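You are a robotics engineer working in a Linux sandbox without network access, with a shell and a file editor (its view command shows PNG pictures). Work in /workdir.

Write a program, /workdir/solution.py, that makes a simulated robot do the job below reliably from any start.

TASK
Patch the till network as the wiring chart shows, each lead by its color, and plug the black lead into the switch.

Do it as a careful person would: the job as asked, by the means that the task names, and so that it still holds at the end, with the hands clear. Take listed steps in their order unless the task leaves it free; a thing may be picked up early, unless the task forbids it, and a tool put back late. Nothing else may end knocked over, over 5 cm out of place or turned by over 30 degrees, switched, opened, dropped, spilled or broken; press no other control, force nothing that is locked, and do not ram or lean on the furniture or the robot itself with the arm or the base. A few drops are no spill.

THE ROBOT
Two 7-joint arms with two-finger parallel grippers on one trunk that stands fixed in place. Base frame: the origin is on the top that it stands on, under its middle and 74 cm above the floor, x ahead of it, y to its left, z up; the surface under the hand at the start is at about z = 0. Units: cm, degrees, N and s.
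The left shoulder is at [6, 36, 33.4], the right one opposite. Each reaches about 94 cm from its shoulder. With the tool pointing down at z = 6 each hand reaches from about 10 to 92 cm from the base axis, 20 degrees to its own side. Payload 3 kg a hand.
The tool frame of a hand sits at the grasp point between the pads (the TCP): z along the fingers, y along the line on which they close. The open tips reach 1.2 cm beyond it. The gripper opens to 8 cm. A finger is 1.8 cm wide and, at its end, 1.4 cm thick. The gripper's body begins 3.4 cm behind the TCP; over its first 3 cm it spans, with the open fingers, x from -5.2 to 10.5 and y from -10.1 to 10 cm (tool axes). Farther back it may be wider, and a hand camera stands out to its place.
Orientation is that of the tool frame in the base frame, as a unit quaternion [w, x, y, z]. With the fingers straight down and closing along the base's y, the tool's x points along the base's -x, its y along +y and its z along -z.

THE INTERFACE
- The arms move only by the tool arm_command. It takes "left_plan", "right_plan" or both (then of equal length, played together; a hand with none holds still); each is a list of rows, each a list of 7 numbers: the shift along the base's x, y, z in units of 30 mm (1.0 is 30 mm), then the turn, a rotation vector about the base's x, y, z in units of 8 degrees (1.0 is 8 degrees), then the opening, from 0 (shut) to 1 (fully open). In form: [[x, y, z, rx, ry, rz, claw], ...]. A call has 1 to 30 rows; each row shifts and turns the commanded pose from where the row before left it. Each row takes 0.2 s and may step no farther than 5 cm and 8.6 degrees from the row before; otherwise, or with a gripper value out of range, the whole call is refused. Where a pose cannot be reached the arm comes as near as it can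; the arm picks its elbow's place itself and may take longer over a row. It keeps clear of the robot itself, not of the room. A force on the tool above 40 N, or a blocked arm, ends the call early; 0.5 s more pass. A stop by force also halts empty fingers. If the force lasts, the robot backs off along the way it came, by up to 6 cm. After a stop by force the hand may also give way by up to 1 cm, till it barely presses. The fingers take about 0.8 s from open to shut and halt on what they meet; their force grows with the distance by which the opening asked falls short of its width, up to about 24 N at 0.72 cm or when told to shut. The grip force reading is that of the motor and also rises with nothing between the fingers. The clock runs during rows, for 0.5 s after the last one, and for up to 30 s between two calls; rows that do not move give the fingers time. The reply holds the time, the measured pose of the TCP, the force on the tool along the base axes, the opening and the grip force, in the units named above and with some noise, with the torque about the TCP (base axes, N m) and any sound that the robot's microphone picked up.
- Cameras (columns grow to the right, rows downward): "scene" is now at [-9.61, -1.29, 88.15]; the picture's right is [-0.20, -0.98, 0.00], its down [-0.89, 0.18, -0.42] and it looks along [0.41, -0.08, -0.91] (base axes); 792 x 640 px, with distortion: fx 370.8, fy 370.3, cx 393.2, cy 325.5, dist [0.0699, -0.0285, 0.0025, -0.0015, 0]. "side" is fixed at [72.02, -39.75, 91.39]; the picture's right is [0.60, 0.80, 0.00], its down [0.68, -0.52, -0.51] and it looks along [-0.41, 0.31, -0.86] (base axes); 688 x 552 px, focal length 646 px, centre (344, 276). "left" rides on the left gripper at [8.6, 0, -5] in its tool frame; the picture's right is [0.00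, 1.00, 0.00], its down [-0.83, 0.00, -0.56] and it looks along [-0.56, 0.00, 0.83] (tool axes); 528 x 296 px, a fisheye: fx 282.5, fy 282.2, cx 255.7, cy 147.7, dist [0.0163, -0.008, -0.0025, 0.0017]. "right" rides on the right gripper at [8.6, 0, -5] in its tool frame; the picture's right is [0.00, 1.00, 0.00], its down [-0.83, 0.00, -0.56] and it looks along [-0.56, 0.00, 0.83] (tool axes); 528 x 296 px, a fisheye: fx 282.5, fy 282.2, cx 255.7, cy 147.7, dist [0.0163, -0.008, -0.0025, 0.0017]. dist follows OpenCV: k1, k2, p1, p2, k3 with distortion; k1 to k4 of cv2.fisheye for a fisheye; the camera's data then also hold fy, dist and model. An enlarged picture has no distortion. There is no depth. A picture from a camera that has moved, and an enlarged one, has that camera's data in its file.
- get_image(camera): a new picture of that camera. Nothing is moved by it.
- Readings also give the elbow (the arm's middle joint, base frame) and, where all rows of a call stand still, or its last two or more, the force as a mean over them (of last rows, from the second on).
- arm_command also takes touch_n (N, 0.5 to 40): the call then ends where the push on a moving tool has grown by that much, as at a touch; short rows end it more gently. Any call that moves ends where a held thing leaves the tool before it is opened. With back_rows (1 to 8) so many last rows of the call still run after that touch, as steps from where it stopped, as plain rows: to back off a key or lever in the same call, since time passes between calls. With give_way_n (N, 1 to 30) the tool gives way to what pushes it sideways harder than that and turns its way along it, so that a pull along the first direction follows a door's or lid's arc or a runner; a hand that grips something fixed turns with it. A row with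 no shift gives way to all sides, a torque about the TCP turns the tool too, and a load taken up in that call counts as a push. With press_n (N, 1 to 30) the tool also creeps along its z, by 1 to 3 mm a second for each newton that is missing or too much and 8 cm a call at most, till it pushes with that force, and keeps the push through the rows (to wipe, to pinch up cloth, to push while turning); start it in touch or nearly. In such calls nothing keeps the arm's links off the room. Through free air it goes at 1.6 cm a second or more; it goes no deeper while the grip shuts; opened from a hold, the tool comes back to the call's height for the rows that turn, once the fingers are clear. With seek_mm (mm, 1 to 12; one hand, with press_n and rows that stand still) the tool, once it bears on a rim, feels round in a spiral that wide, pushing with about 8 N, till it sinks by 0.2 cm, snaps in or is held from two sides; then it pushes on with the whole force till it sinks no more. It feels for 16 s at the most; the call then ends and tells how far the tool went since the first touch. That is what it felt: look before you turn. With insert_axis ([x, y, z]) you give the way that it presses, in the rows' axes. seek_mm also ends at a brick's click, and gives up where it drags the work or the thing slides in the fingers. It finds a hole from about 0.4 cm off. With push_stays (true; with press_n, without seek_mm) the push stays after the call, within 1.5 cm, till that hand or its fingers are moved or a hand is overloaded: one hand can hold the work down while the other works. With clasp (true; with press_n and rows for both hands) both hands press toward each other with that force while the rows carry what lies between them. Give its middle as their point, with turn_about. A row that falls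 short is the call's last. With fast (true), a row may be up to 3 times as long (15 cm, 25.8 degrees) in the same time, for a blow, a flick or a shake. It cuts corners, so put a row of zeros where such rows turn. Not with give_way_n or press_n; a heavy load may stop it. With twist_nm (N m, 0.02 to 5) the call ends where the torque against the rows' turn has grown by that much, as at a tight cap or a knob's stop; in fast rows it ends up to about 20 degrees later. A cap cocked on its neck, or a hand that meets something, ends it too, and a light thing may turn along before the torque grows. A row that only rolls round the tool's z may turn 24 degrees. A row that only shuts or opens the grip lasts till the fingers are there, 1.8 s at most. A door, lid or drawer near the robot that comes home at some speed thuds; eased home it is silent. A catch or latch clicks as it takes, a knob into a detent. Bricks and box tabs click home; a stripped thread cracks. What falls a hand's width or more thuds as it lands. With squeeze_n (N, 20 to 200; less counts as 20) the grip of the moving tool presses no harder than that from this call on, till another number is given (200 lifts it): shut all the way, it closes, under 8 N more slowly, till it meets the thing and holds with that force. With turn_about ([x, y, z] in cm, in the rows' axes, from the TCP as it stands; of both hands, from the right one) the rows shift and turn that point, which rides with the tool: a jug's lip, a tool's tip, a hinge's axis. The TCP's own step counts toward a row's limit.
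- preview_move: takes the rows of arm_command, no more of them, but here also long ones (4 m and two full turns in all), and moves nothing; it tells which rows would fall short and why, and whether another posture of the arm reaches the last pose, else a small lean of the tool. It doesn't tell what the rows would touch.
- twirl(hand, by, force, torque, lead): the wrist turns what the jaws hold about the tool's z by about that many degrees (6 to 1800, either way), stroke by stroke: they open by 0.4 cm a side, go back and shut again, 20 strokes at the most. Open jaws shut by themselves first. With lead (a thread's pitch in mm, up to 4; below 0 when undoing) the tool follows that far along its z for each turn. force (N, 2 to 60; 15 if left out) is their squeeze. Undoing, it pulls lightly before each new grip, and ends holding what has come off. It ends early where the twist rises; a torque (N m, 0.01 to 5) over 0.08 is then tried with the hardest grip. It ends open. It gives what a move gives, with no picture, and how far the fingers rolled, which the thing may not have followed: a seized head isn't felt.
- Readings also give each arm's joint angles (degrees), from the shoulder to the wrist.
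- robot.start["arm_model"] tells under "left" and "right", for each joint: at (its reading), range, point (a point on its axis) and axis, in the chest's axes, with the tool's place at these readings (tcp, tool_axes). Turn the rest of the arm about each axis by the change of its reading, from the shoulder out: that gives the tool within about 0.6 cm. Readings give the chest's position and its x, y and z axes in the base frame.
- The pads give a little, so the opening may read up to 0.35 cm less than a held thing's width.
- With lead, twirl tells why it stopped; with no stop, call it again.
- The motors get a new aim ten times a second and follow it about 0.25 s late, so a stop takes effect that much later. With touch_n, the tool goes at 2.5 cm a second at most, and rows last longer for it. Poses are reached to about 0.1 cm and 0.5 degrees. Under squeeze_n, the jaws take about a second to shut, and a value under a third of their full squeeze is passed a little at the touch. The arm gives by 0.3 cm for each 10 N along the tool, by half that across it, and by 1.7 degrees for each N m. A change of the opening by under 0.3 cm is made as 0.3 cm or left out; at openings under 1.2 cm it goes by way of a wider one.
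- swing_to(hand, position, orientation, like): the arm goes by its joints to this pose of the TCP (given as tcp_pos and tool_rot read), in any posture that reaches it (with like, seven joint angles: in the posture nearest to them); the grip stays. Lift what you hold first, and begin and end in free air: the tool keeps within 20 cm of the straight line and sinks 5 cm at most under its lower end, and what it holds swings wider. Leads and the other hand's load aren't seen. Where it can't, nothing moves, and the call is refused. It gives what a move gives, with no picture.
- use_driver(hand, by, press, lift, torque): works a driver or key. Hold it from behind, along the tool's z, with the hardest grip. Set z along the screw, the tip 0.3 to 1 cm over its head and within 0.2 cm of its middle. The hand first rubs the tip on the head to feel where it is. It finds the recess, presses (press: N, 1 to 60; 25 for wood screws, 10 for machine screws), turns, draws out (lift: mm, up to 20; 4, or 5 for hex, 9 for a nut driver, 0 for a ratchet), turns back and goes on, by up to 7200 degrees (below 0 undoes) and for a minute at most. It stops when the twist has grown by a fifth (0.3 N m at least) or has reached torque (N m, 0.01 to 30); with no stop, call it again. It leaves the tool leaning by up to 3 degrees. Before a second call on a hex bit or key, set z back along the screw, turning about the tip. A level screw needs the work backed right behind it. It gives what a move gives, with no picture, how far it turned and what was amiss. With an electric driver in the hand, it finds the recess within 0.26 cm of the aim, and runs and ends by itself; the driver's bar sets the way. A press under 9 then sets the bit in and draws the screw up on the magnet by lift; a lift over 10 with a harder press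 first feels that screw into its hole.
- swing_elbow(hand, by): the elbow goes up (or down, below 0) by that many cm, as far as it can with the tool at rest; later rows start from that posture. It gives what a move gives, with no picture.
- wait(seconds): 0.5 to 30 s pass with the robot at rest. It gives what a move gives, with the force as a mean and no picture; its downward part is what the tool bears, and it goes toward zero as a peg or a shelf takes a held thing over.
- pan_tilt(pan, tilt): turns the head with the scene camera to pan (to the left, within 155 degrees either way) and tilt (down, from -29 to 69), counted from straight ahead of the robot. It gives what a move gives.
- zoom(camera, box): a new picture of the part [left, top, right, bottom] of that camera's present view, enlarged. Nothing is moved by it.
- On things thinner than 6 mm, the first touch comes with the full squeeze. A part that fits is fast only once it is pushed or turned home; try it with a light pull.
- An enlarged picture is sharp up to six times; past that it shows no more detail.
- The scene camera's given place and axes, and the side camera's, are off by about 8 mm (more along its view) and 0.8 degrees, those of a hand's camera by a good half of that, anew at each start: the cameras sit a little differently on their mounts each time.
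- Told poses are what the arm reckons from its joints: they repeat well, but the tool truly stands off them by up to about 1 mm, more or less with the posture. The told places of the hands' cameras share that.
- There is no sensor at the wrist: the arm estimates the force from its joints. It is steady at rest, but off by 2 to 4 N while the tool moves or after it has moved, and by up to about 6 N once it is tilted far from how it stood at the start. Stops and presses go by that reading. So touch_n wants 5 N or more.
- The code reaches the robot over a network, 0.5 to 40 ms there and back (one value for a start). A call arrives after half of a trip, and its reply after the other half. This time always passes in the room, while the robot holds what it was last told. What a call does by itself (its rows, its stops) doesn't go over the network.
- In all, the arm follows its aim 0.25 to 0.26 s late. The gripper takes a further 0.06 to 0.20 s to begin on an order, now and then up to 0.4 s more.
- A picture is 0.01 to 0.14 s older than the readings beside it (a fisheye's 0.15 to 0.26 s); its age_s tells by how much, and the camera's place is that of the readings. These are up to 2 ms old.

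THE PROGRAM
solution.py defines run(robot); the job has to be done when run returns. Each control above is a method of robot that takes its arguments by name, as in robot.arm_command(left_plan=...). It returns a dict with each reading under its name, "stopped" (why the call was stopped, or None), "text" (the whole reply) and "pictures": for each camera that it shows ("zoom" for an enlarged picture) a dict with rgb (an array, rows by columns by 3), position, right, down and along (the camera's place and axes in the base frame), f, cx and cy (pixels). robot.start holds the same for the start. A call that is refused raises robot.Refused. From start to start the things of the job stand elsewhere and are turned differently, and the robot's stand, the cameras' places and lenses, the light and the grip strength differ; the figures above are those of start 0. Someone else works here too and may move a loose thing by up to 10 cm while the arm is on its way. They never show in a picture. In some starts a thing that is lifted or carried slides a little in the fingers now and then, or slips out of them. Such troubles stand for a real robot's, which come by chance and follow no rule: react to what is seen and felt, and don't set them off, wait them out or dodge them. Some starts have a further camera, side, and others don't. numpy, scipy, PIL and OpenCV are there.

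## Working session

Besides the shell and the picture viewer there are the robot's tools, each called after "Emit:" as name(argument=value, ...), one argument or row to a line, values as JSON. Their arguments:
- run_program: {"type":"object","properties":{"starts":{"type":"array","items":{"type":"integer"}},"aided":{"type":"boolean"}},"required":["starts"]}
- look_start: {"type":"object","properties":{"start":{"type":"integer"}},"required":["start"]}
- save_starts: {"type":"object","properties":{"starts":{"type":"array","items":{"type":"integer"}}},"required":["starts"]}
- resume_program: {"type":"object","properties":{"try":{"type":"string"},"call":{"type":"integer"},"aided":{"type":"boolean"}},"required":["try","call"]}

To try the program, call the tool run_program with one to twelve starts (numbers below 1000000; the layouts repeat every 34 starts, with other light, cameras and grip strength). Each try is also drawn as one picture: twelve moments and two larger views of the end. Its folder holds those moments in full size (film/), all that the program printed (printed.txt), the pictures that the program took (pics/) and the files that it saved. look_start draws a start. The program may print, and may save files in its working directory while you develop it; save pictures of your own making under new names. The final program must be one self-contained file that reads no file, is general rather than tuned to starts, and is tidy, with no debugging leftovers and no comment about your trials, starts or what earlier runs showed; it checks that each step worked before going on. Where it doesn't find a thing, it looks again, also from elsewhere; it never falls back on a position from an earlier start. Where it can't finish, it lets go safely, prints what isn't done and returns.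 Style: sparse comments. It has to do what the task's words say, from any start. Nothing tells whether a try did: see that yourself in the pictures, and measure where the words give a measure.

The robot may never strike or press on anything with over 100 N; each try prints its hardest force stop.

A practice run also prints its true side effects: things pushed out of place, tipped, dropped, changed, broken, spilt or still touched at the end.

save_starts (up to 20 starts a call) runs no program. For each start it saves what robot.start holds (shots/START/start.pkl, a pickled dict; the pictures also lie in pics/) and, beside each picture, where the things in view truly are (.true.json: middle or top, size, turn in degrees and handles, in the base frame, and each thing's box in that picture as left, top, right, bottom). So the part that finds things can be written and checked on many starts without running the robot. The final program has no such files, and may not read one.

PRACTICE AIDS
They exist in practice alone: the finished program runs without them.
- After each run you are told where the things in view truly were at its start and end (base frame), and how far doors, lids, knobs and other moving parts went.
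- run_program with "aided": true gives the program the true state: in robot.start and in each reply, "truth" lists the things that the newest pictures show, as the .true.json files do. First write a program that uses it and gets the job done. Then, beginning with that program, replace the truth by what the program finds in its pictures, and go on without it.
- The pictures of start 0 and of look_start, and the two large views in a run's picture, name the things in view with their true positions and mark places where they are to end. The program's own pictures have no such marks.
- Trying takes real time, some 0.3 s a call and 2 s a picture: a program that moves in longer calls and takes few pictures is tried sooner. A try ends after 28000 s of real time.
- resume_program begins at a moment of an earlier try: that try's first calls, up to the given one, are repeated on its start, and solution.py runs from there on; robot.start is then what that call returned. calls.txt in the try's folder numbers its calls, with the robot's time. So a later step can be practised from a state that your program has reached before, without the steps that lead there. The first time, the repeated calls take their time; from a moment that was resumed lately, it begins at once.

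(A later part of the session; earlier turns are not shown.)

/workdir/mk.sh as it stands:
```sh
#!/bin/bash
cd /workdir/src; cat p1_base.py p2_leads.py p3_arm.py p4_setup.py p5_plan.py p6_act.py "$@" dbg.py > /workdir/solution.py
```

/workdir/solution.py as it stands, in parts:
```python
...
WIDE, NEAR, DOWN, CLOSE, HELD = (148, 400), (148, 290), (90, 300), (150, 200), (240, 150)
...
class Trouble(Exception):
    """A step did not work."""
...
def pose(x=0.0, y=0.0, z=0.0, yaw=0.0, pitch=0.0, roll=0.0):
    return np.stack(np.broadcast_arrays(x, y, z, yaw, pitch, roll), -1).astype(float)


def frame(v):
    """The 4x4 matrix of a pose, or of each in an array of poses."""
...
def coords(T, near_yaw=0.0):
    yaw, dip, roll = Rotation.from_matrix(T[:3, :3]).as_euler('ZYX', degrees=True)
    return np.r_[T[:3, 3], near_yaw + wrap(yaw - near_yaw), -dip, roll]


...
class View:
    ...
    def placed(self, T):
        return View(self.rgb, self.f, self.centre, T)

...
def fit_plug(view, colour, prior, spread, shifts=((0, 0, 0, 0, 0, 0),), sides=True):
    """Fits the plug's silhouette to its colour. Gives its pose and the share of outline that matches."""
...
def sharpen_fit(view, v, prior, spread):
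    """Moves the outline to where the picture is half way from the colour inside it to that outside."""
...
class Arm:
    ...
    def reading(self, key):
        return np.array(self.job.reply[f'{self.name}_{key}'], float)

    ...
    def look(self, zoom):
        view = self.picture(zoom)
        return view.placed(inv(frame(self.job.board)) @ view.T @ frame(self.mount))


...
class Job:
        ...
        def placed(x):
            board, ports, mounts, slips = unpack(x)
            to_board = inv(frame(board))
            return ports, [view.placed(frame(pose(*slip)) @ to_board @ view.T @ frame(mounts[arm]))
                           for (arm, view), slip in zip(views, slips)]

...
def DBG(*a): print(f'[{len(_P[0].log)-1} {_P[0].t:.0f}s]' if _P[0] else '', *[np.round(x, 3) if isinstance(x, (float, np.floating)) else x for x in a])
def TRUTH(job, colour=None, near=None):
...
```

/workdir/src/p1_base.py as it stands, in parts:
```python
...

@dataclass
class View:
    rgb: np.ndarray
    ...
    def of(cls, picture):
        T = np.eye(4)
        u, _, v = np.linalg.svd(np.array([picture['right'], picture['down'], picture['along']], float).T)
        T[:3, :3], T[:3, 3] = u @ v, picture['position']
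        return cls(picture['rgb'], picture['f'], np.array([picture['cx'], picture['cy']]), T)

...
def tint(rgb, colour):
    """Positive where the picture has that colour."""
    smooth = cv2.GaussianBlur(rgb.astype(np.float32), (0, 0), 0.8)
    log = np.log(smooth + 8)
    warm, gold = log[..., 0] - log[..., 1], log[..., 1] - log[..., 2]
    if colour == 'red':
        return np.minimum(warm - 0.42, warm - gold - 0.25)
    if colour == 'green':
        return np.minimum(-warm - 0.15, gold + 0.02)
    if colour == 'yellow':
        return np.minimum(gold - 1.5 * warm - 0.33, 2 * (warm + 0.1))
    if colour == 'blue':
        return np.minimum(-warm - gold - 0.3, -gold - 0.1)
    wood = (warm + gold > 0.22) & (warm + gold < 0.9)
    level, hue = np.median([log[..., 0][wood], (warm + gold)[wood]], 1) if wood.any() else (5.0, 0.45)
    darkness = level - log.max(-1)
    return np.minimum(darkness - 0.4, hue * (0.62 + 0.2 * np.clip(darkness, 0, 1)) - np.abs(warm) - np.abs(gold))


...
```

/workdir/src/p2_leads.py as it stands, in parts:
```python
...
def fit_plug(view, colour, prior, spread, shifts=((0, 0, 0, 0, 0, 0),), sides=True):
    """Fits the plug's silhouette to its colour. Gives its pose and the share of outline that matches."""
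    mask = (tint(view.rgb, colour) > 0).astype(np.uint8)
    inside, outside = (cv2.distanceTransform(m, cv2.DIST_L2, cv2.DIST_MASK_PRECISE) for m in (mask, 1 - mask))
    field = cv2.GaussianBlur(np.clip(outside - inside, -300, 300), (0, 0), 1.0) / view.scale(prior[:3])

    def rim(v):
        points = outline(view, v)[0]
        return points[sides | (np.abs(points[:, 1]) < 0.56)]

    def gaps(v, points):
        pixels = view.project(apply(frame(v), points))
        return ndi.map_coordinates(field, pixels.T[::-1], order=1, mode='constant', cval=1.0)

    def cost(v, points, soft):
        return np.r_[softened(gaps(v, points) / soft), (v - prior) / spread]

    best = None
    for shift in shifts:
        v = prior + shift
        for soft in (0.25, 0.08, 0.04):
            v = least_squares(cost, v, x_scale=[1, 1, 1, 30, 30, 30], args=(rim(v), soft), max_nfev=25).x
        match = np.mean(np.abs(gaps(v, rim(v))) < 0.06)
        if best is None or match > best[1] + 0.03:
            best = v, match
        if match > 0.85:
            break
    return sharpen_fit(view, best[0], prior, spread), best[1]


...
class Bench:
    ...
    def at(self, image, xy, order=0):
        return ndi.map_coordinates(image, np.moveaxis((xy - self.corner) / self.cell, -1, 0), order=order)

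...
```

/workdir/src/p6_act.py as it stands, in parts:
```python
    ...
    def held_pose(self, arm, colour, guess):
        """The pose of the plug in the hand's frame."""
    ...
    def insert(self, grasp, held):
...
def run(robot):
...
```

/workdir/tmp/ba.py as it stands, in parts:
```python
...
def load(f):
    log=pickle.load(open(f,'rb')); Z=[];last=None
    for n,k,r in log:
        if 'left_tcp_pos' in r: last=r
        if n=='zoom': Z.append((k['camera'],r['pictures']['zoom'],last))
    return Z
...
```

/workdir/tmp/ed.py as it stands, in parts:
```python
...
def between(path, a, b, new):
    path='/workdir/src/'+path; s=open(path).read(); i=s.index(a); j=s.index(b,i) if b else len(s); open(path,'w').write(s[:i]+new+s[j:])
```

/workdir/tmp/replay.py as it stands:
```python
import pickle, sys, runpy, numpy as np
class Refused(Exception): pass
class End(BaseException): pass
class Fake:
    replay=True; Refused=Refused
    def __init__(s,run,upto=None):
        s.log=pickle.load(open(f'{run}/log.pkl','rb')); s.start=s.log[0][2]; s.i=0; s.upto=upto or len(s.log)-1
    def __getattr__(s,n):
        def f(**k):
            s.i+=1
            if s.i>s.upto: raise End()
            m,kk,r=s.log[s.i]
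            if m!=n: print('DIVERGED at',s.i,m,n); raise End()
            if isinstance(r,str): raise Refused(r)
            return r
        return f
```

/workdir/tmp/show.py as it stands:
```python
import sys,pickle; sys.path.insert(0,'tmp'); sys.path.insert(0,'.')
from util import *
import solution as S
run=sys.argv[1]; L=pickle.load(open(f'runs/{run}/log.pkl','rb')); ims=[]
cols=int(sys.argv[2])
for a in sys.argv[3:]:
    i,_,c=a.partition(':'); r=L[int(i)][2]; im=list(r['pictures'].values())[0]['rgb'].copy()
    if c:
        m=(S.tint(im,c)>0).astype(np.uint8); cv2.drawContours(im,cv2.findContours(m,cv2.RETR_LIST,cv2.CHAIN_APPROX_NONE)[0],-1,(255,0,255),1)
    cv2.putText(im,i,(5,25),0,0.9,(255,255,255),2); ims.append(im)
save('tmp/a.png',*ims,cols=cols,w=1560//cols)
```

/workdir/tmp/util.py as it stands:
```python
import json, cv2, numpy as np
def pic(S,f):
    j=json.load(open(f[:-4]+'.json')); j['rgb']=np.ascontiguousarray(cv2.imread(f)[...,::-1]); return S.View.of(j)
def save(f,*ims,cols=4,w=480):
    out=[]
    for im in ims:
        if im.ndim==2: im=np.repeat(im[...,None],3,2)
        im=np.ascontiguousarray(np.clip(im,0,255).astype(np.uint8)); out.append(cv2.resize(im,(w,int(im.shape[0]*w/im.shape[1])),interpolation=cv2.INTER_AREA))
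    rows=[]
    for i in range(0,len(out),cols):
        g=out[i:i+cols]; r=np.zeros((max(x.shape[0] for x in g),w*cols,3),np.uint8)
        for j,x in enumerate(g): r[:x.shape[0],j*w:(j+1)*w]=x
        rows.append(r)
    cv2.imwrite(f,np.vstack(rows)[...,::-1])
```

View /workdir/tmp/a.png

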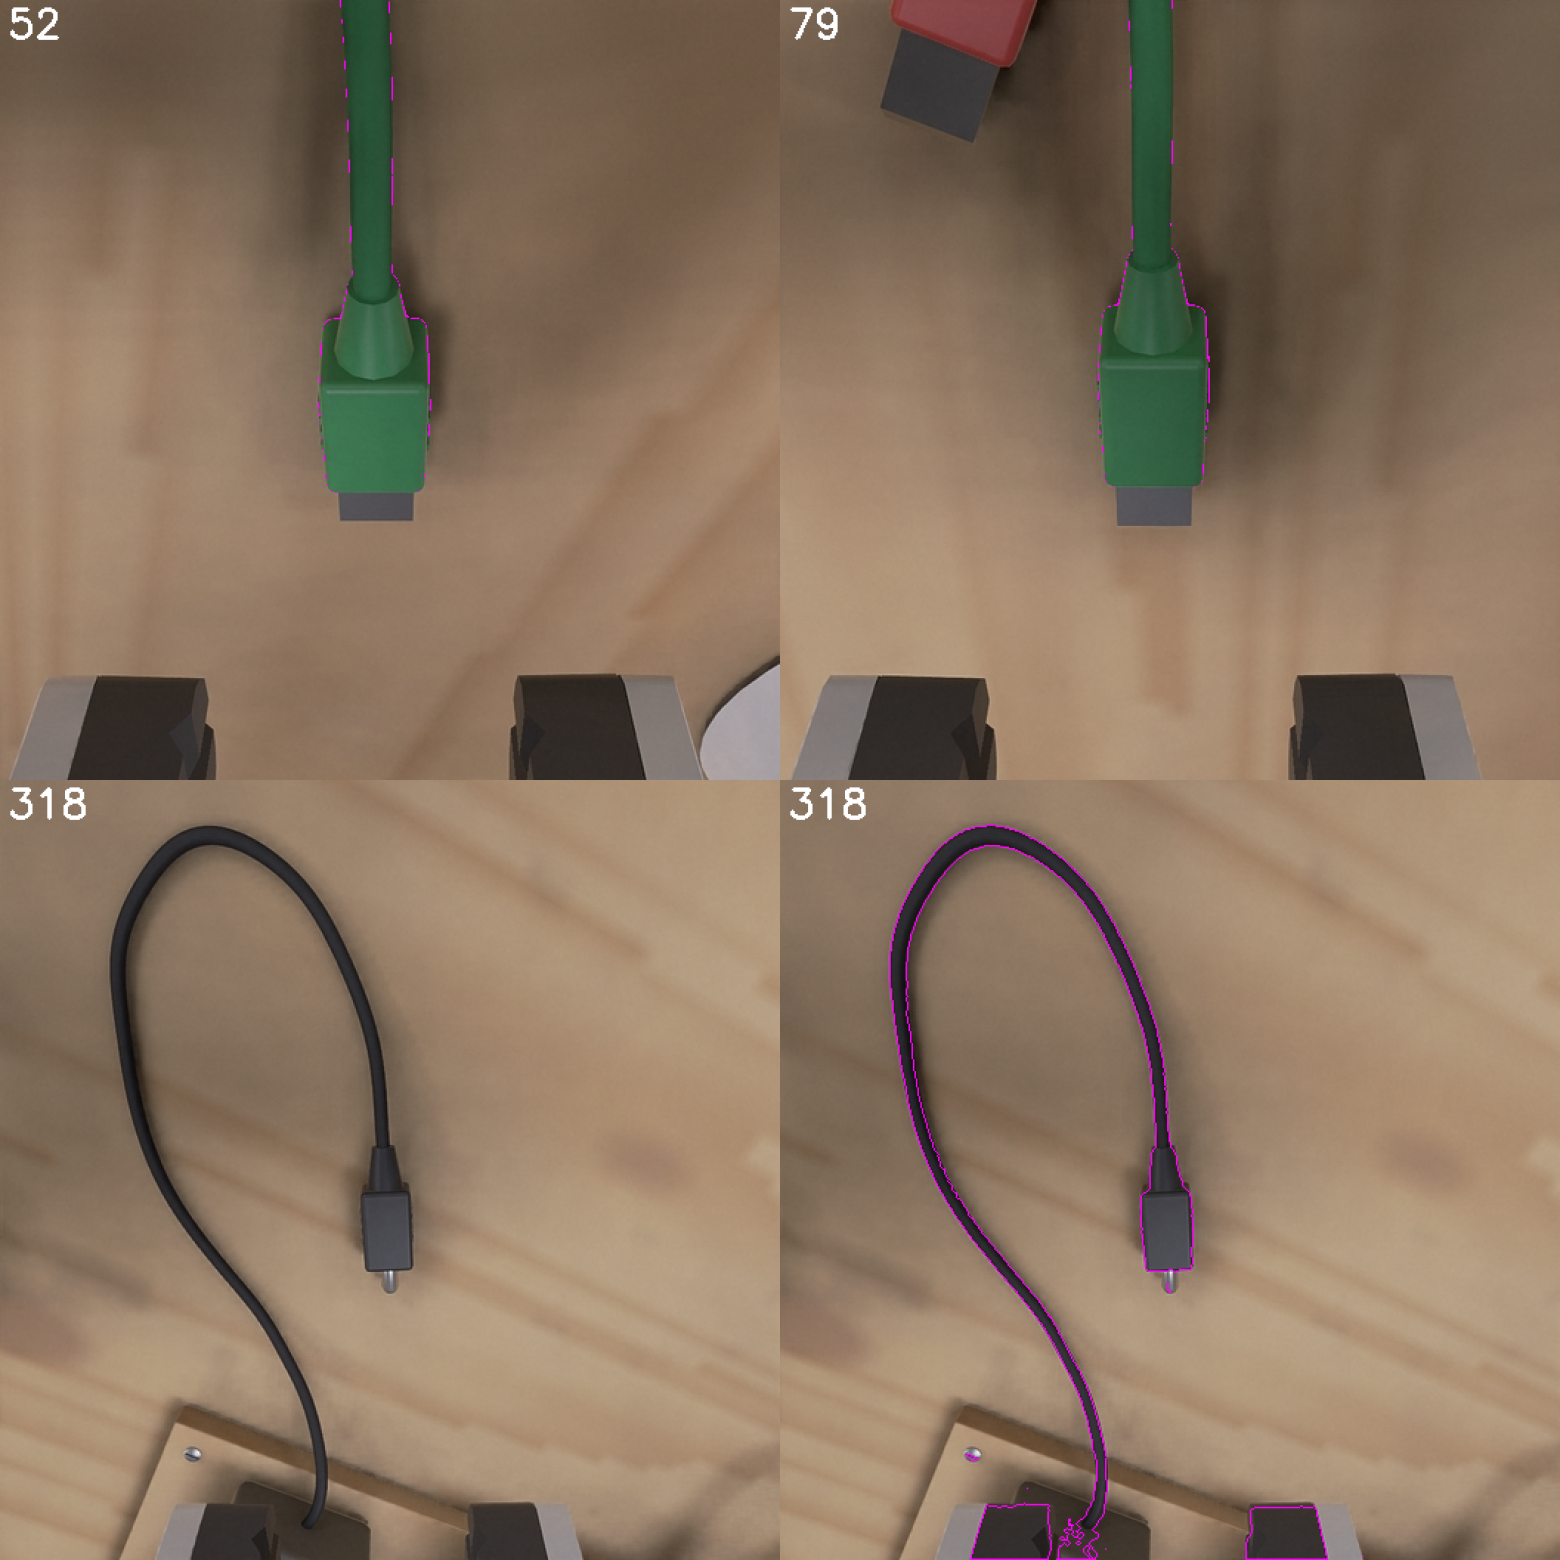

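```bash
cd /workdir; python tmp/show.py 014_start0 3 252:yellow 256:yellow 226:red 230:red 302:yellow 306:yellow 62:green 140:green 183:red
```

```text
(no output)
```

View /workdir/tmp/a.png

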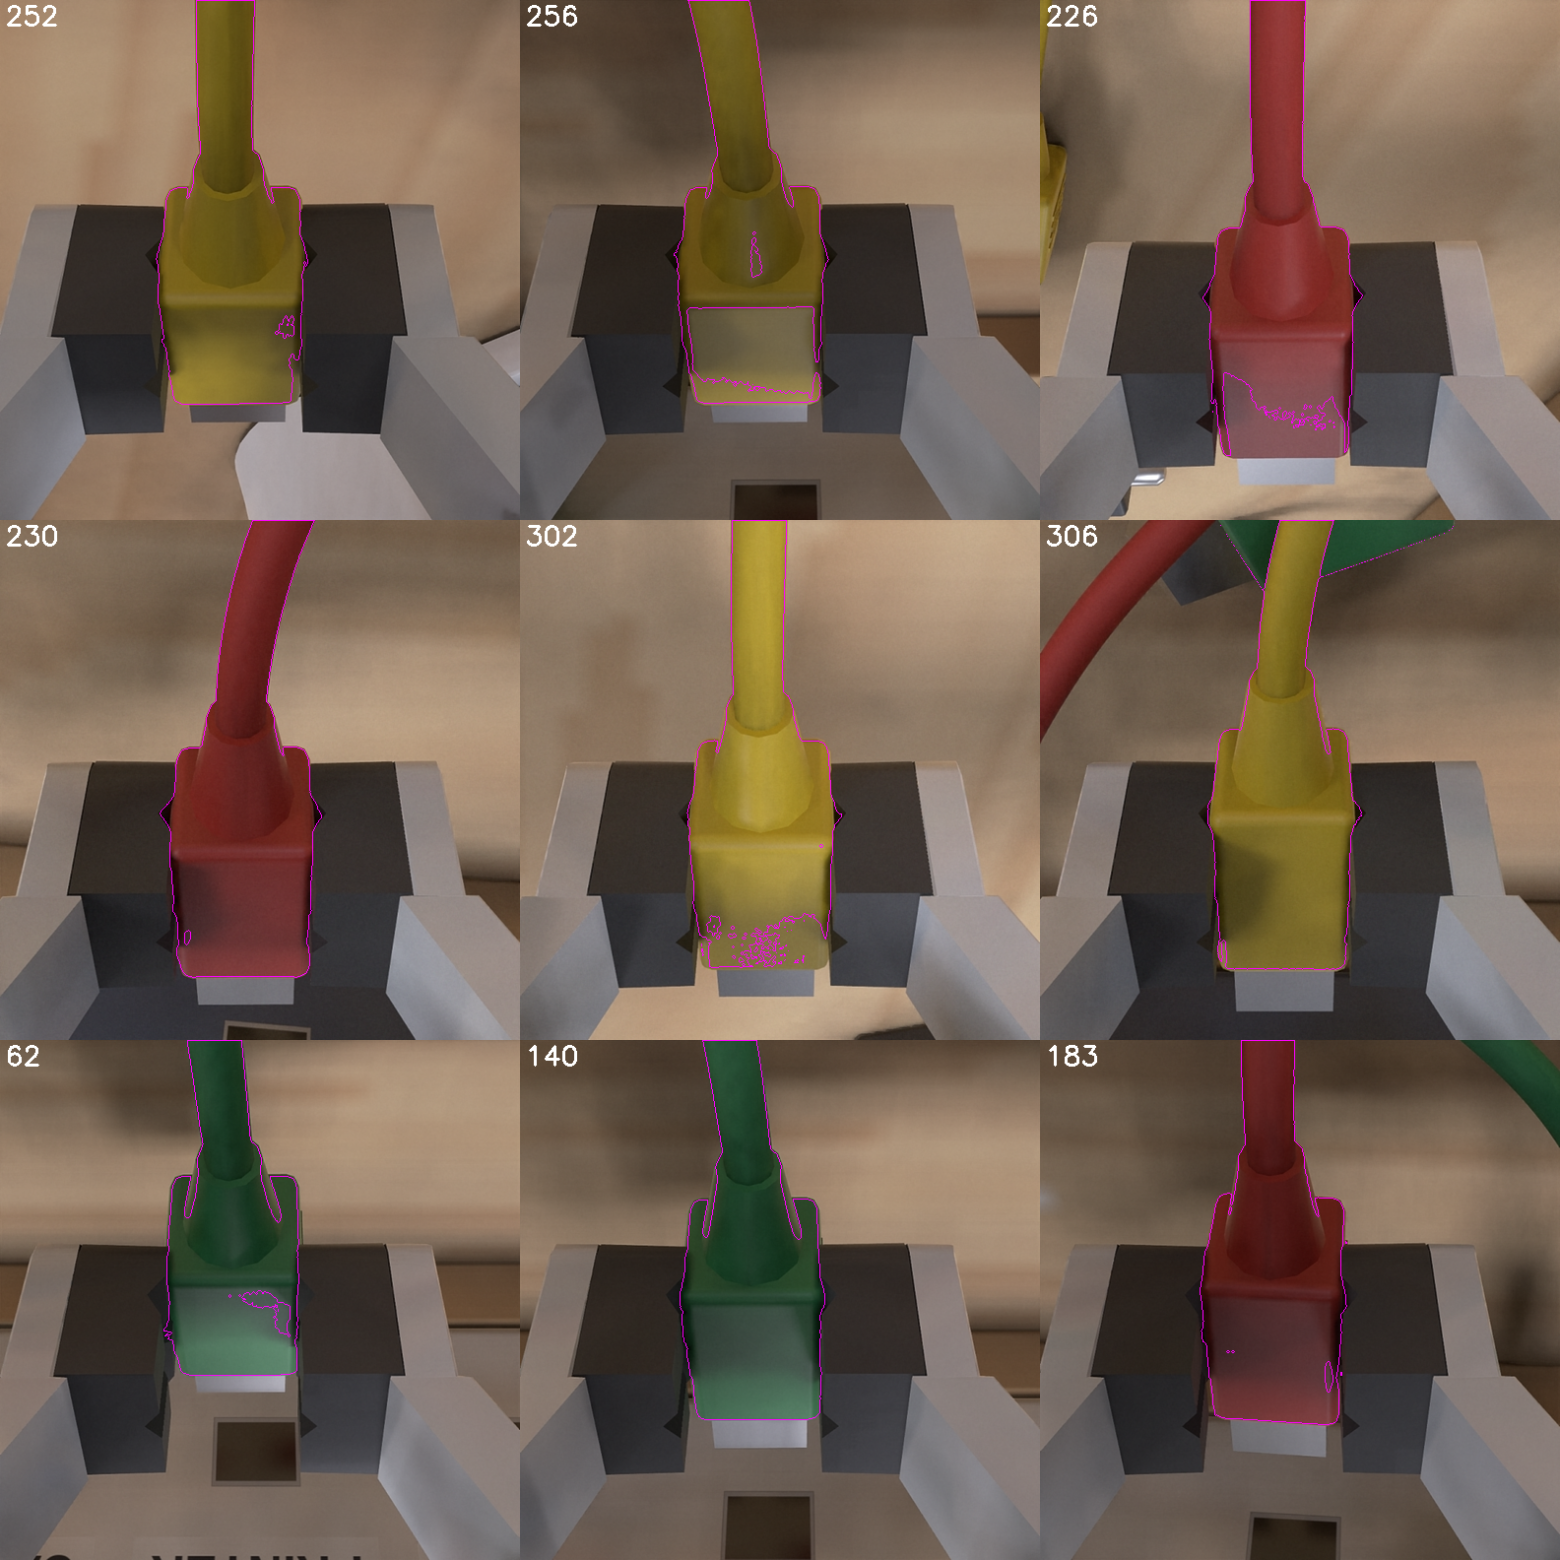

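```bash
cd /workdir; cp -r src tmp/src_v2; cat > tmp/e.py <<'EOF'
import sys; sys.path.insert(0,'tmp'); from ed import *
between('p6_act.py','    def held_pose(','    # ------------------------------------------------------------ handling','''    def held_pose(self, arm, colour, guess):
        """The pose of the plug in the hand's frame."""
        view = arm.look(HELD)
        view = view.placed(inv(frame(arm.at)) @ view.T)
        shifts = [pose(), pose(-0.5), pose(0.5), pose(pitch=15), pose(pitch=-15), pose(z=-0.5), pose(1.0), pose(-1.0)]
        held, match = fit_plug(view, colour, guess * [1, 0, 1, 0, 1, 1], [0.3, 0.1, 0.2, 1.5, 6, 5], shifts, colour != 'black')
        if match < 0.35:
            raise Trouble(f'the {colour} plug is not seen in the hand')
        DBG('   loose', held, TRUTH(self, colour, frame(arm.at) @ frame(held)))
        # The picture tells distance poorly, so only a large slide along the plug is believed.
        ray = held[:3] - view.T[:3, 3]
        held[:3] -= ray / ray[0] * np.clip(held[0] - guess[0], -0.25, 0.5)
        held = sharpen_fit(view, held, held, [0.002, 0.1, 0.2, 1.5, 3, 3])
        DBG('   held', held, match, arm.reading('gripper_width'), coords(frame(arm.at) @ frame(held)), TRUTH(self, colour, frame(arm.at) @ frame(held)))
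        return held

''')
EOF
python tmp/e.py; ./mk.sh; cat > tmp/rr.py <<'EOF'
import sys; sys.path.insert(0,'tmp'); sys.path.insert(0,'.')
from replay import *
import solution as S
r=Fake('runs/'+sys.argv[1],int(sys.argv[2]) if len(sys.argv)>2 else None)
try: S.run(r)
except End: pass
EOF
python tmp/rr.py 014_start0 | grep -E 'held|loose|DIVERG' | cut -c1-200
```

```text
[58 75s]    loose [  1.53   0.02  -1.67   0.3  -10.82   0.22] err [-0.01 -0.01  0.14 -0.12  3.09]
[58 75s]    held [  1.49   0.01  -1.65   0.08 -11.12   0.12] 1.0 1.42 [-16.27  11.09   5.27 103.69   2.78   0.08] err [ 0.   -0.05  0.16 -0.34  2.78]
[62 80s]    loose [ 1.74 -0.08 -1.85  0.02 -9.11  0.51] err [ 0.08 -0.02 -0.09 -0.11  0.56]
[62 80s]    held [  1.49  -0.07  -1.72   0.01 -11.74   0.7 ] 0.97 1.41 [-4.91 -4.54  3.41 -0.1  -1.07  0.48] err [-0.19 -0.01 -0.   -0.13 -2.07]
[136 192s]    loose [ 1.67 -0.03 -1.19  0.03 -3.45  0.25] err [-0.02  0.04 -0.07 -0.1  -1.43]
[136 192s]    held [ 1.64 -0.04 -1.18 -0.16 -3.82  0.42] 1.0 1.42 [-15.18   4.76   5.36 104.74  -3.8    0.58] err [-0.01  0.02 -0.06 -0.29 -1.8 ]
[140 198s]    loose [ 1.75 -0.1  -1.19 -0.19 -2.55  2.34] err [ 0.04 -0.12  0.01 -0.43 -0.11]
[140 198s]    held [ 1.64 -0.1  -1.14 -0.6  -4.61  1.26] 1.0 1.42 [-4.79 -4.46  3.46 -0.82 -1.17  0.96] err [-0.07 -0.13  0.05 -0.85 -2.17]
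   # 143 stopped in row 5 (right hand): it sank and bears again, or is held from two sides ['heard: snap']
[179 259s]    loose [ 1.67  0.03 -1.16  0.18 -0.88  3.36] err [-0.02  0.03 -0.09 -0.11 -1.  ]
[179 259s]    held [ 1.6   0.02 -1.13  0.03 -1.93  3.57] 0.971 1.46 [-7.13  5.48  5.35 65.6  -2.02 -5.25] err [-0.05 -0.03 -0.06 -0.43 -2.02]
[183 263s]    loose [ 1.7  -0.06 -1.13 -0.28 -1.2   3.38] err [ 0.01 -0.05 -0.01 -0.67 -1.25]
[183 263s]    held [ 1.6  -0.07 -1.09 -0.56 -3.06  3.31] 1.0 1.46 [-4.91 -8.89  3.45 -1.02 -2.09  0.  ] err [-0.09 -0.06  0.03 -1.05 -3.09]
   # 186 stopped in row 5 (right hand): it sank and bears again, or is held from two sides ['heard: snap']
[226 328s]    loose [ 2.29  0.14 -1.19  0.7  -2.24  4.88] err [ 0.4  -0.57 -0.63  0.18 -2.24]
[226 328s]    held [ 1.79  0.16 -0.94  1.45 -2.66 -0.17] 0.883 1.46 [ -9.72 -40.98   5.54 -63.04  -2.66  -0.17] err [ 0.21 -0.1  -0.38  0.93 -2.66]
DIVERGED at 230 zoom arm_command
```

```bash
cd /workdir; cat > tmp/grab.py <<'EOF'
"""collects held-fit inputs and truth from a run, using that run's own solution"""
import sys, importlib.util, io, contextlib; sys.path.insert(0,'tmp')
from replay import *
for run in sys.argv[1:]:
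    sp=importlib.util.spec_from_file_location('S',f'runs/{run}/solution.py'); S=importlib.util.module_from_spec(sp); sys.modules['S']=S; sp.loader.exec_module(S)
    r=Fake('runs/'+run); out=[]; H=S.Job.held_pose
    def held(job,arm,colour,guess,*a):
        pic=r.log[r.i+1][2]['pictures']['zoom']; v=S.View.of(pic); T=np.linalg.inv(S.frame(arm.at))@np.linalg.inv(S.frame(job.board))@v.T@S.frame(arm.mount)
        h=H(job,arm,colour,guess,*a); t=S.TRUTH(job,colour)
        tr=min((p for _,p in t),key=lambda p:np.linalg.norm(p[:3]-arm.at[:3])) if t else None
        out.append(dict(run=run,call=r.i,rgb=v.rgb,f=v.f,centre=v.centre,T=T,colour=colour,guess=guess,at=arm.at,truth=tr)); return h
    S.Job.held_pose=held
    try:
        with contextlib.redirect_stdout(io.StringIO()): S.run(r)
    except End: pass
    pickle.dump(out,open(f'tmp/held_{run}.pkl','wb')); print(run,len(out))
EOF
python tmp/grab.py 014_start0 013_start0 012_start0 2>&1 | tail -5
cat > tmp/e.py <<'EOF'
import sys; sys.path.insert(0,'tmp'); from ed import *
sub('p1_base.py',"return np.minimum(-warm - 0.15, gold + 0.02)","return 2 * np.minimum(-warm - 0.15, gold + 0.02)")
sub('p2_leads.py',"    mask = (tint(view.rgb, colour) > 0).astype(np.uint8)\n","    mask = (tint(view.rgb, colour) > (0 if colour == 'black' else -GLARE)).astype(np.uint8)\n")
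sub('p1_base.py',"FLIP =","GLARE = 0.1\nFLIP =")
between('p6_act.py','    def held_pose(','    # ------------------------------------------------------------ handling','''    def held_pose(self, arm, colour, guess):
        """The pose of the plug in the hand's frame."""
        view = arm.look(HELD)
        held, match = fit_held(view.placed(inv(frame(arm.at)) @ view.T), colour, guess)
        DBG('   held', held, match, arm.reading('gripper_width'), coords(frame(arm.at) @ frame(held)), TRUTH(self, colour, frame(arm.at) @ frame(held)))
        if match < 0.35:
            raise Trouble(f'the {colour} plug is not seen in the hand')
        return held

''')
sub('p2_leads.py','''@dataclass
class Plug:''','''def fit_held(view, colour, guess):
    """Fits the plug between the fingers, in the hand's frame."""
    shifts = [pose(), pose(-0.5), pose(0.5), pose(pitch=15), pose(pitch=-15), pose(z=-0.5), pose(1.0), pose(-1.0)]
    held, match = fit_plug(view, colour, guess * [1, 0, 1, 0, 1, 1], [0.3, 0.1, 0.2, 1.5, 6, 5], shifts, colour != 'black')
    # The picture tells distance poorly, so only a large slide along the plug is believed.
    ray = held[:3] - view.T[:3, 3]
    held[:3] -= ray / ray[0] * np.clip(held[0] - guess[0], -0.25, 0.55)
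    return sharpen_fit(view, held, held, [0.002, 0.1, 0.2, 1.0, 2, 2]), match


@dataclass
class Plug:''')
EOF
python tmp/e.py; ./mk.sh
cat > tmp/t_held.py <<'EOF'
import sys,pickle,glob; sys.path.insert(0,'.')
from solution import *
import solution as S
for g in (0,0.1):
  S.GLARE=g; print('GLARE',g)
  for f in sorted(glob.glob('tmp/held_*.pkl')):
    last=None
    for d in pickle.load(open(f,'rb')):
        guess=d['guess'].copy()
        if last is not None and d['call']-last[0]<12: guess=last[1]
        v=View(d['rgb'],d['f'],d['centre'],d['T']); h,m=fit_held(v,d['colour'],guess); last=(d['call'],h)
        p=frame(d['at'])@frame(h); t=np.r_[d['truth'],0]; e=coords(inv(frame(t))@p@frame(pose(1.3)))-pose(1.3)
        print(d['run'],d['call'],d['colour'].ljust(6),h,round(m,2),'tip err',e[:5])
EOF
python tmp/t_held.py
```

```text
014_start0 14
013_start0 0
012_start0 0
GLARE 0
014_start0 58 green  [  1.49   0.01  -1.65   0.15 -11.1    0.18] 1.0 tip err [-0.05  0.01  0.22 -0.27  2.81]
014_start0 62 green  [  1.49  -0.07  -1.72   0.02 -11.67   0.68] 0.97 tip err [-0.19 -0.01 -0.04 -0.12 -2.  ]
014_start0 136 green  [ 1.64 -0.04 -1.18 -0.15 -3.8   0.42] 1.0 tip err [ 0.02 -0.   -0.1  -0.27 -1.78]
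014_start0 140 green  [ 1.64 -0.1  -1.14 -0.44 -4.11  1.58] 1.0 tip err [-0.07 -0.14  0.02 -0.69 -1.67]
014_start0 179 red    [ 1.6   0.02 -1.13  0.04 -1.88  3.57] 0.97 tip err [-0.05  0.02 -0.1  -0.41 -1.97]
014_start0 183 red    [ 1.6  -0.06 -1.09 -0.51 -2.84  3.38] 1.0 tip err [-0.09 -0.08 -0.03 -1.   -2.88]
014_start0 226 red    [ 1.74  0.18 -0.9   1.69 -2.3   0.39] 0.88 tip err [ 0.13  0.18 -0.4   1.17 -2.3 ]
014_start0 230 red    [ 1.74 -0.11 -0.64 -0.26  0.5   1.09] 0.95 tip err [ 0.1  -0.1  -0.02  0.19  0.72]
014_start0 252 yellow [ 1.55 -0.03 -0.86 -0.09 -7.72  0.07] 0.92 tip err [-0.03 -0.02 -0.01 -0.43 -0.63]
014_start0 256 yellow [ 1.55 -0.07 -0.82  0.44 -7.23  2.52] 0.97 tip err [-0.12 -0.09 -0.09 -0.02 -0.83]
014_start0 302 yellow [ 1.59  0.15 -0.61  0.12 -0.08  0.55] 0.91 tip err [ 0.09  0.08 -0.02  0.15  0.07]
014_start0 306 yellow [ 1.59 -0.12 -0.56 -0.67  7.97  1.34] 0.98 tip err [ 0.07 -0.12  0.08 -0.74  0.92]
014_start0 339 black  [ 1.64 -0.14 -0.53 -0.38  8.62  1.01] 0.96 tip err [ 0.02 -0.1  -0.06  0.08 -1.28]
014_start0 343 black  [ 1.64 -0.07 -0.53 -0.21  9.29  0.97] 0.92 tip err [-0.02 -0.08  0.05  0.12 -2.31]
GLARE 0.1
014_start0 58 green  [  1.49   0.01  -1.65   0.04 -11.11   0.05] 1.0 tip err [-0.05  0.    0.22 -0.38  2.8 ]
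014_start0 62 green  [  1.49  -0.07  -1.72   0.02 -11.67   0.69] 0.96 tip err [-0.19 -0.01 -0.04 -0.12 -2.  ]
014_start0 136 green  [ 1.64 -0.04 -1.18 -0.14 -3.81  0.43] 1.0 tip err [ 0.02 -0.   -0.1  -0.27 -1.79]
014_start0 140 green  [ 1.64 -0.1  -1.14 -0.47 -4.14  1.52] 1.0 tip err [-0.07 -0.14  0.01 -0.71 -1.7 ]
014_start0 179 red    [ 1.6   0.02 -1.13  0.04 -1.86  3.58] 0.96 tip err [-0.05  0.02 -0.1  -0.4  -1.95]
014_start0 183 red    [ 1.6  -0.06 -1.09 -0.57 -2.92  3.2 ] 1.0 tip err [-0.1  -0.08 -0.03 -1.06 -2.96]
014_start0 226 red    [ 1.65  0.08 -0.56 -0.45 -0.01  0.22] 0.97 tip err [ 0.05  0.04  0.   -0.97 -0.01]
014_start0 230 red    [ 1.65 -0.1  -0.6  -0.2  -0.43  0.79] 0.95 tip err [ 0.02 -0.09 -0.01  0.17 -0.2 ]
014_start0 252 yellow [ 1.55 -0.03 -0.86 -0.09 -7.72  0.07] 0.98 tip err [-0.03 -0.02 -0.01 -0.43 -0.63]
014_start0 256 yellow [ 1.55 -0.07 -0.82  0.44 -7.23  2.52] 0.96 tip err [-0.12 -0.09 -0.09 -0.02 -0.83]
014_start0 302 yellow [ 1.59  0.15 -0.61  0.12 -0.07  0.54] 0.99 tip err [ 0.09  0.08 -0.02  0.15  0.08]
014_start0 306 yellow [ 1.59 -0.12 -0.56 -0.68  7.97  1.34] 0.97 tip err [ 0.07 -0.12  0.08 -0.74  0.92]
014_start0 339 black  [ 1.64 -0.14 -0.53 -0.38  8.62  1.01] 0.96 tip err [ 0.02 -0.1  -0.06  0.08 -1.28]
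014_start0 343 black  [ 1.64 -0.07 -0.53 -0.21  9.29  0.97] 0.92 tip err [-0.02 -0.08  0.05  0.12 -2.31]
```

```bash
cd /workdir; sed -n 257,263p runs/014_start0/calls.txt | cut -c1-250; cat > solution.py <<'EOF'
import numpy as np
def run(robot):
    def show(tag, r): print(tag, r['time_s'], r['right_tcp_pos'], r['right_contact_force'], r['right_torque'], r['right_gripper_width'], r['stopped'], [l for l in r['text'].split('\n') if 'heard' in l or 'went' in l])
    print(robot.start['text'])
    r = robot.arm_command(right_plan=[[0,0,0,0,0,0,0]]*10, press_n=30, insert_axis=[1,0,0]); show('press30', r)
    print(r['text'])
    r = robot.arm_command(right_plan=[[0,0,0,0,0,0,0]]*3); show('rest', r)
    for i in range(12):
        r = robot.arm_command(right_plan=[[0.1/3,0,0,0,0,0,0]]); show('step', r)
        if r['right_contact_force'][0] < -32: break
EOF
```

```text
257 373.8 s arm_command
258 375.0 s arm_command
259 379.0 s arm_command
260 380.1 s arm_command
261 382.5 s arm_command
262 386.5 s swing_to
263 388.8 s swing_to
```

Emit:
resume_program(
  try="014_start0",
  call=259,
)

```text
start 0: the program ran to its end; ended at 384 s after 4 calls; force stops 0; side effects: net yellow lead a is still touched; picture: runs/015_start0/film.png
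truly, at the start (base frame, cm): yellow patch lead middle [21.3, -5.8, 0.3]; yellow plug middle [16.1, 17.5, 0.7], turned 12.0 degrees; yellow plug middle [26.3, -29.2, 0.7], turned -168.0 degrees; green patch lead middle [30.0, 5.2, 0.5]; green plug middle [23.3, 28.1, 0.7], turned 14.0 degrees; green plug middle [35.1, -18.1, 0.7], turned -174.0 degrees; red patch lead middle [28.3, -1.2, 0.3]; red plug middle [32.5, 21.9, 0.7], turned -24.0 degrees; red plug middle [30.3, -24.9, 0.7], turned -169.0 degrees; black power lead middle [30.1, -41.8, 0.6]; black plug middle [30.6, -37.1, 0.7], turned -62.0 degrees; chrome spout nut middle [43.6, -58.0, 0.6], turned -90.0 degrees; faucet lever middle [38.6, -50.2, 0.8], turned 0.0 degrees; wiring chart middle [61.6, -11.8, 13.3], turned -88.0 degrees; red valve cartridge middle [35.8, -58.0, 2.7], turned -70.0 degrees; chrome valve cover middle [43.6, -65.5, 1.6], turned -90.0 degrees
truly, at the end (base frame, cm): yellow patch lead middle [25.5, 1.9, 1.0]; yellow plug middle [38.9, 17.1, 3.4], turned -90.0 degrees; yellow plug middle [24.0, -21.0, 0.7], turned -171.0 degrees; green patch lead middle [25.6, 2.6, 1.4]; green plug middle [38.9, 12.7, 3.4], turned -89.0 degrees; green plug middle [29.9, -15.1, 0.7], turned -155.0 degrees; red patch lead middle [28.5, -4.8, 1.6]; red plug middle [38.9, 8.3, 3.4], turned -91.0 degrees; red plug middle [38.9, -19.9, 3.4], turned -91.0 degrees; black power lead middle [30.1, -41.8, 0.6]; black plug middle [30.6, -37.1, 0.7], turned -62.0 degrees; wiring chart middle [61.6, -11.8, 13.3], turned -88.0 degrees
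time_s: 379.0
left_tcp_pos: [35.72, 62.77, 37.99]
left_tool_rot: [0.0, -0.356, 0.935, 0.001]
left_contact_force: [0.8, -1.3, 0.4]
left_mean force: [1.05, -1.55, 0.31]
left_torque: [0.52, 0.2, -0.09]
left_gripper_width: 2.66
left_grasp_force: 0.1
left_joint angles: [-40.5, -28.1, -1.3, 139.7, -0.8, 68.3, 0.4]
left_elbow: [0.09, 31.21, 65.19]
right_tcp_pos: [37.46, 17.13, 4.22]
right_tool_rot: [-0.003, 0.0, 1.0, 0.002]
right_contact_force: [-0.3, 2.5, -0.9]
right_mean force: [-8.15, 0.84, -1.63]
right_torque: [-0.29, -0.1, -0.01]
right_gripper_width: 1.46
right_grasp_force: 23.4
right_joint angles: [87.0, 42.5, -27.9, 109.2, 32.9, 36.4, 38.2]
right_elbow: [11.3, -9.49, 51.79]
right joints allow a turn about the tool's z of: [90.0, -300.0]
the right tool went since the first touch: [0.82, 0.03, -0.15]
chest position: [-0.01, -0.0, 33.4]
chest axes: [[1.0, 0.0, 0.0], [0.0, 1.0, 0.0], [0.0, 0.0, 1.0]]
head pan, tilt: [0.1, 62.0]
stopped in row 5 (right hand): it sank and bears again, or is held from two sides; the commanded pose is now the measured one
press30 381.5 [37.96, 17.15, 4.13] [-29.8, -6.8, 6.4] [-0.31, -0.07, -0.23] 1.44 None ['heard: snap']
time_s: 381.5
left_tcp_pos: [35.71, 62.78, 38.0]
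left_tool_rot: [0.0, -0.356, 0.935, 0.001]
left_contact_force: [0.8, -1.3, 0.5]
left_mean force: [0.79, -1.34, 0.46]
left_torque: [0.52, 0.19, -0.09]
left_gripper_width: 2.66
left_grasp_force: 0.1
left_joint angles: [-40.5, -28.1, -1.3, 139.7, -0.8, 68.3, 0.4]
left_elbow: [0.09, 31.21, 65.19]
right_tcp_pos: [37.96, 17.15, 4.13]
right_tool_rot: [-0.01, -0.003, 1.0, -0.002]
right_contact_force: [-29.8, -6.8, 6.4]
right_mean force: [-24.96, -6.02, 5.43]
right_torque: [-0.31, -0.07, -0.23]
right_gripper_width: 1.44
right_grasp_force: 23.9
right_joint angles: [85.9, 43.1, -27.6, 107.8, 32.5, 37.9, 37.8]
right_elbow: [11.69, -9.39, 51.5]
right joints allow a turn about the tool's z of: [90.0, -300.0]
chest position: [-0.01, -0.0, 33.4]
chest axes: [[1.0, 0.0, 0.0001], [0.0, 1.0, 0.0], [-0.0001, 0.0, 1.0]]
head pan, tilt: [0.1, 62.0]
heard: snap
rest 382.7 [37.97, 17.15, 4.13] [-29.9, -6.9, 6.1] [-0.3, -0.09, -0.24] 1.44 None []
step 383.4 [37.98, 17.15, 4.12] [-32.0, -7.6, 6.9] [-0.31, -0.07, -0.25] 1.44 None []
step 384.1 [38.01, 17.15, 4.1] [-33.8, -8.1, 7.4] [-0.31, -0.06, -0.26] 1.44 None []
```

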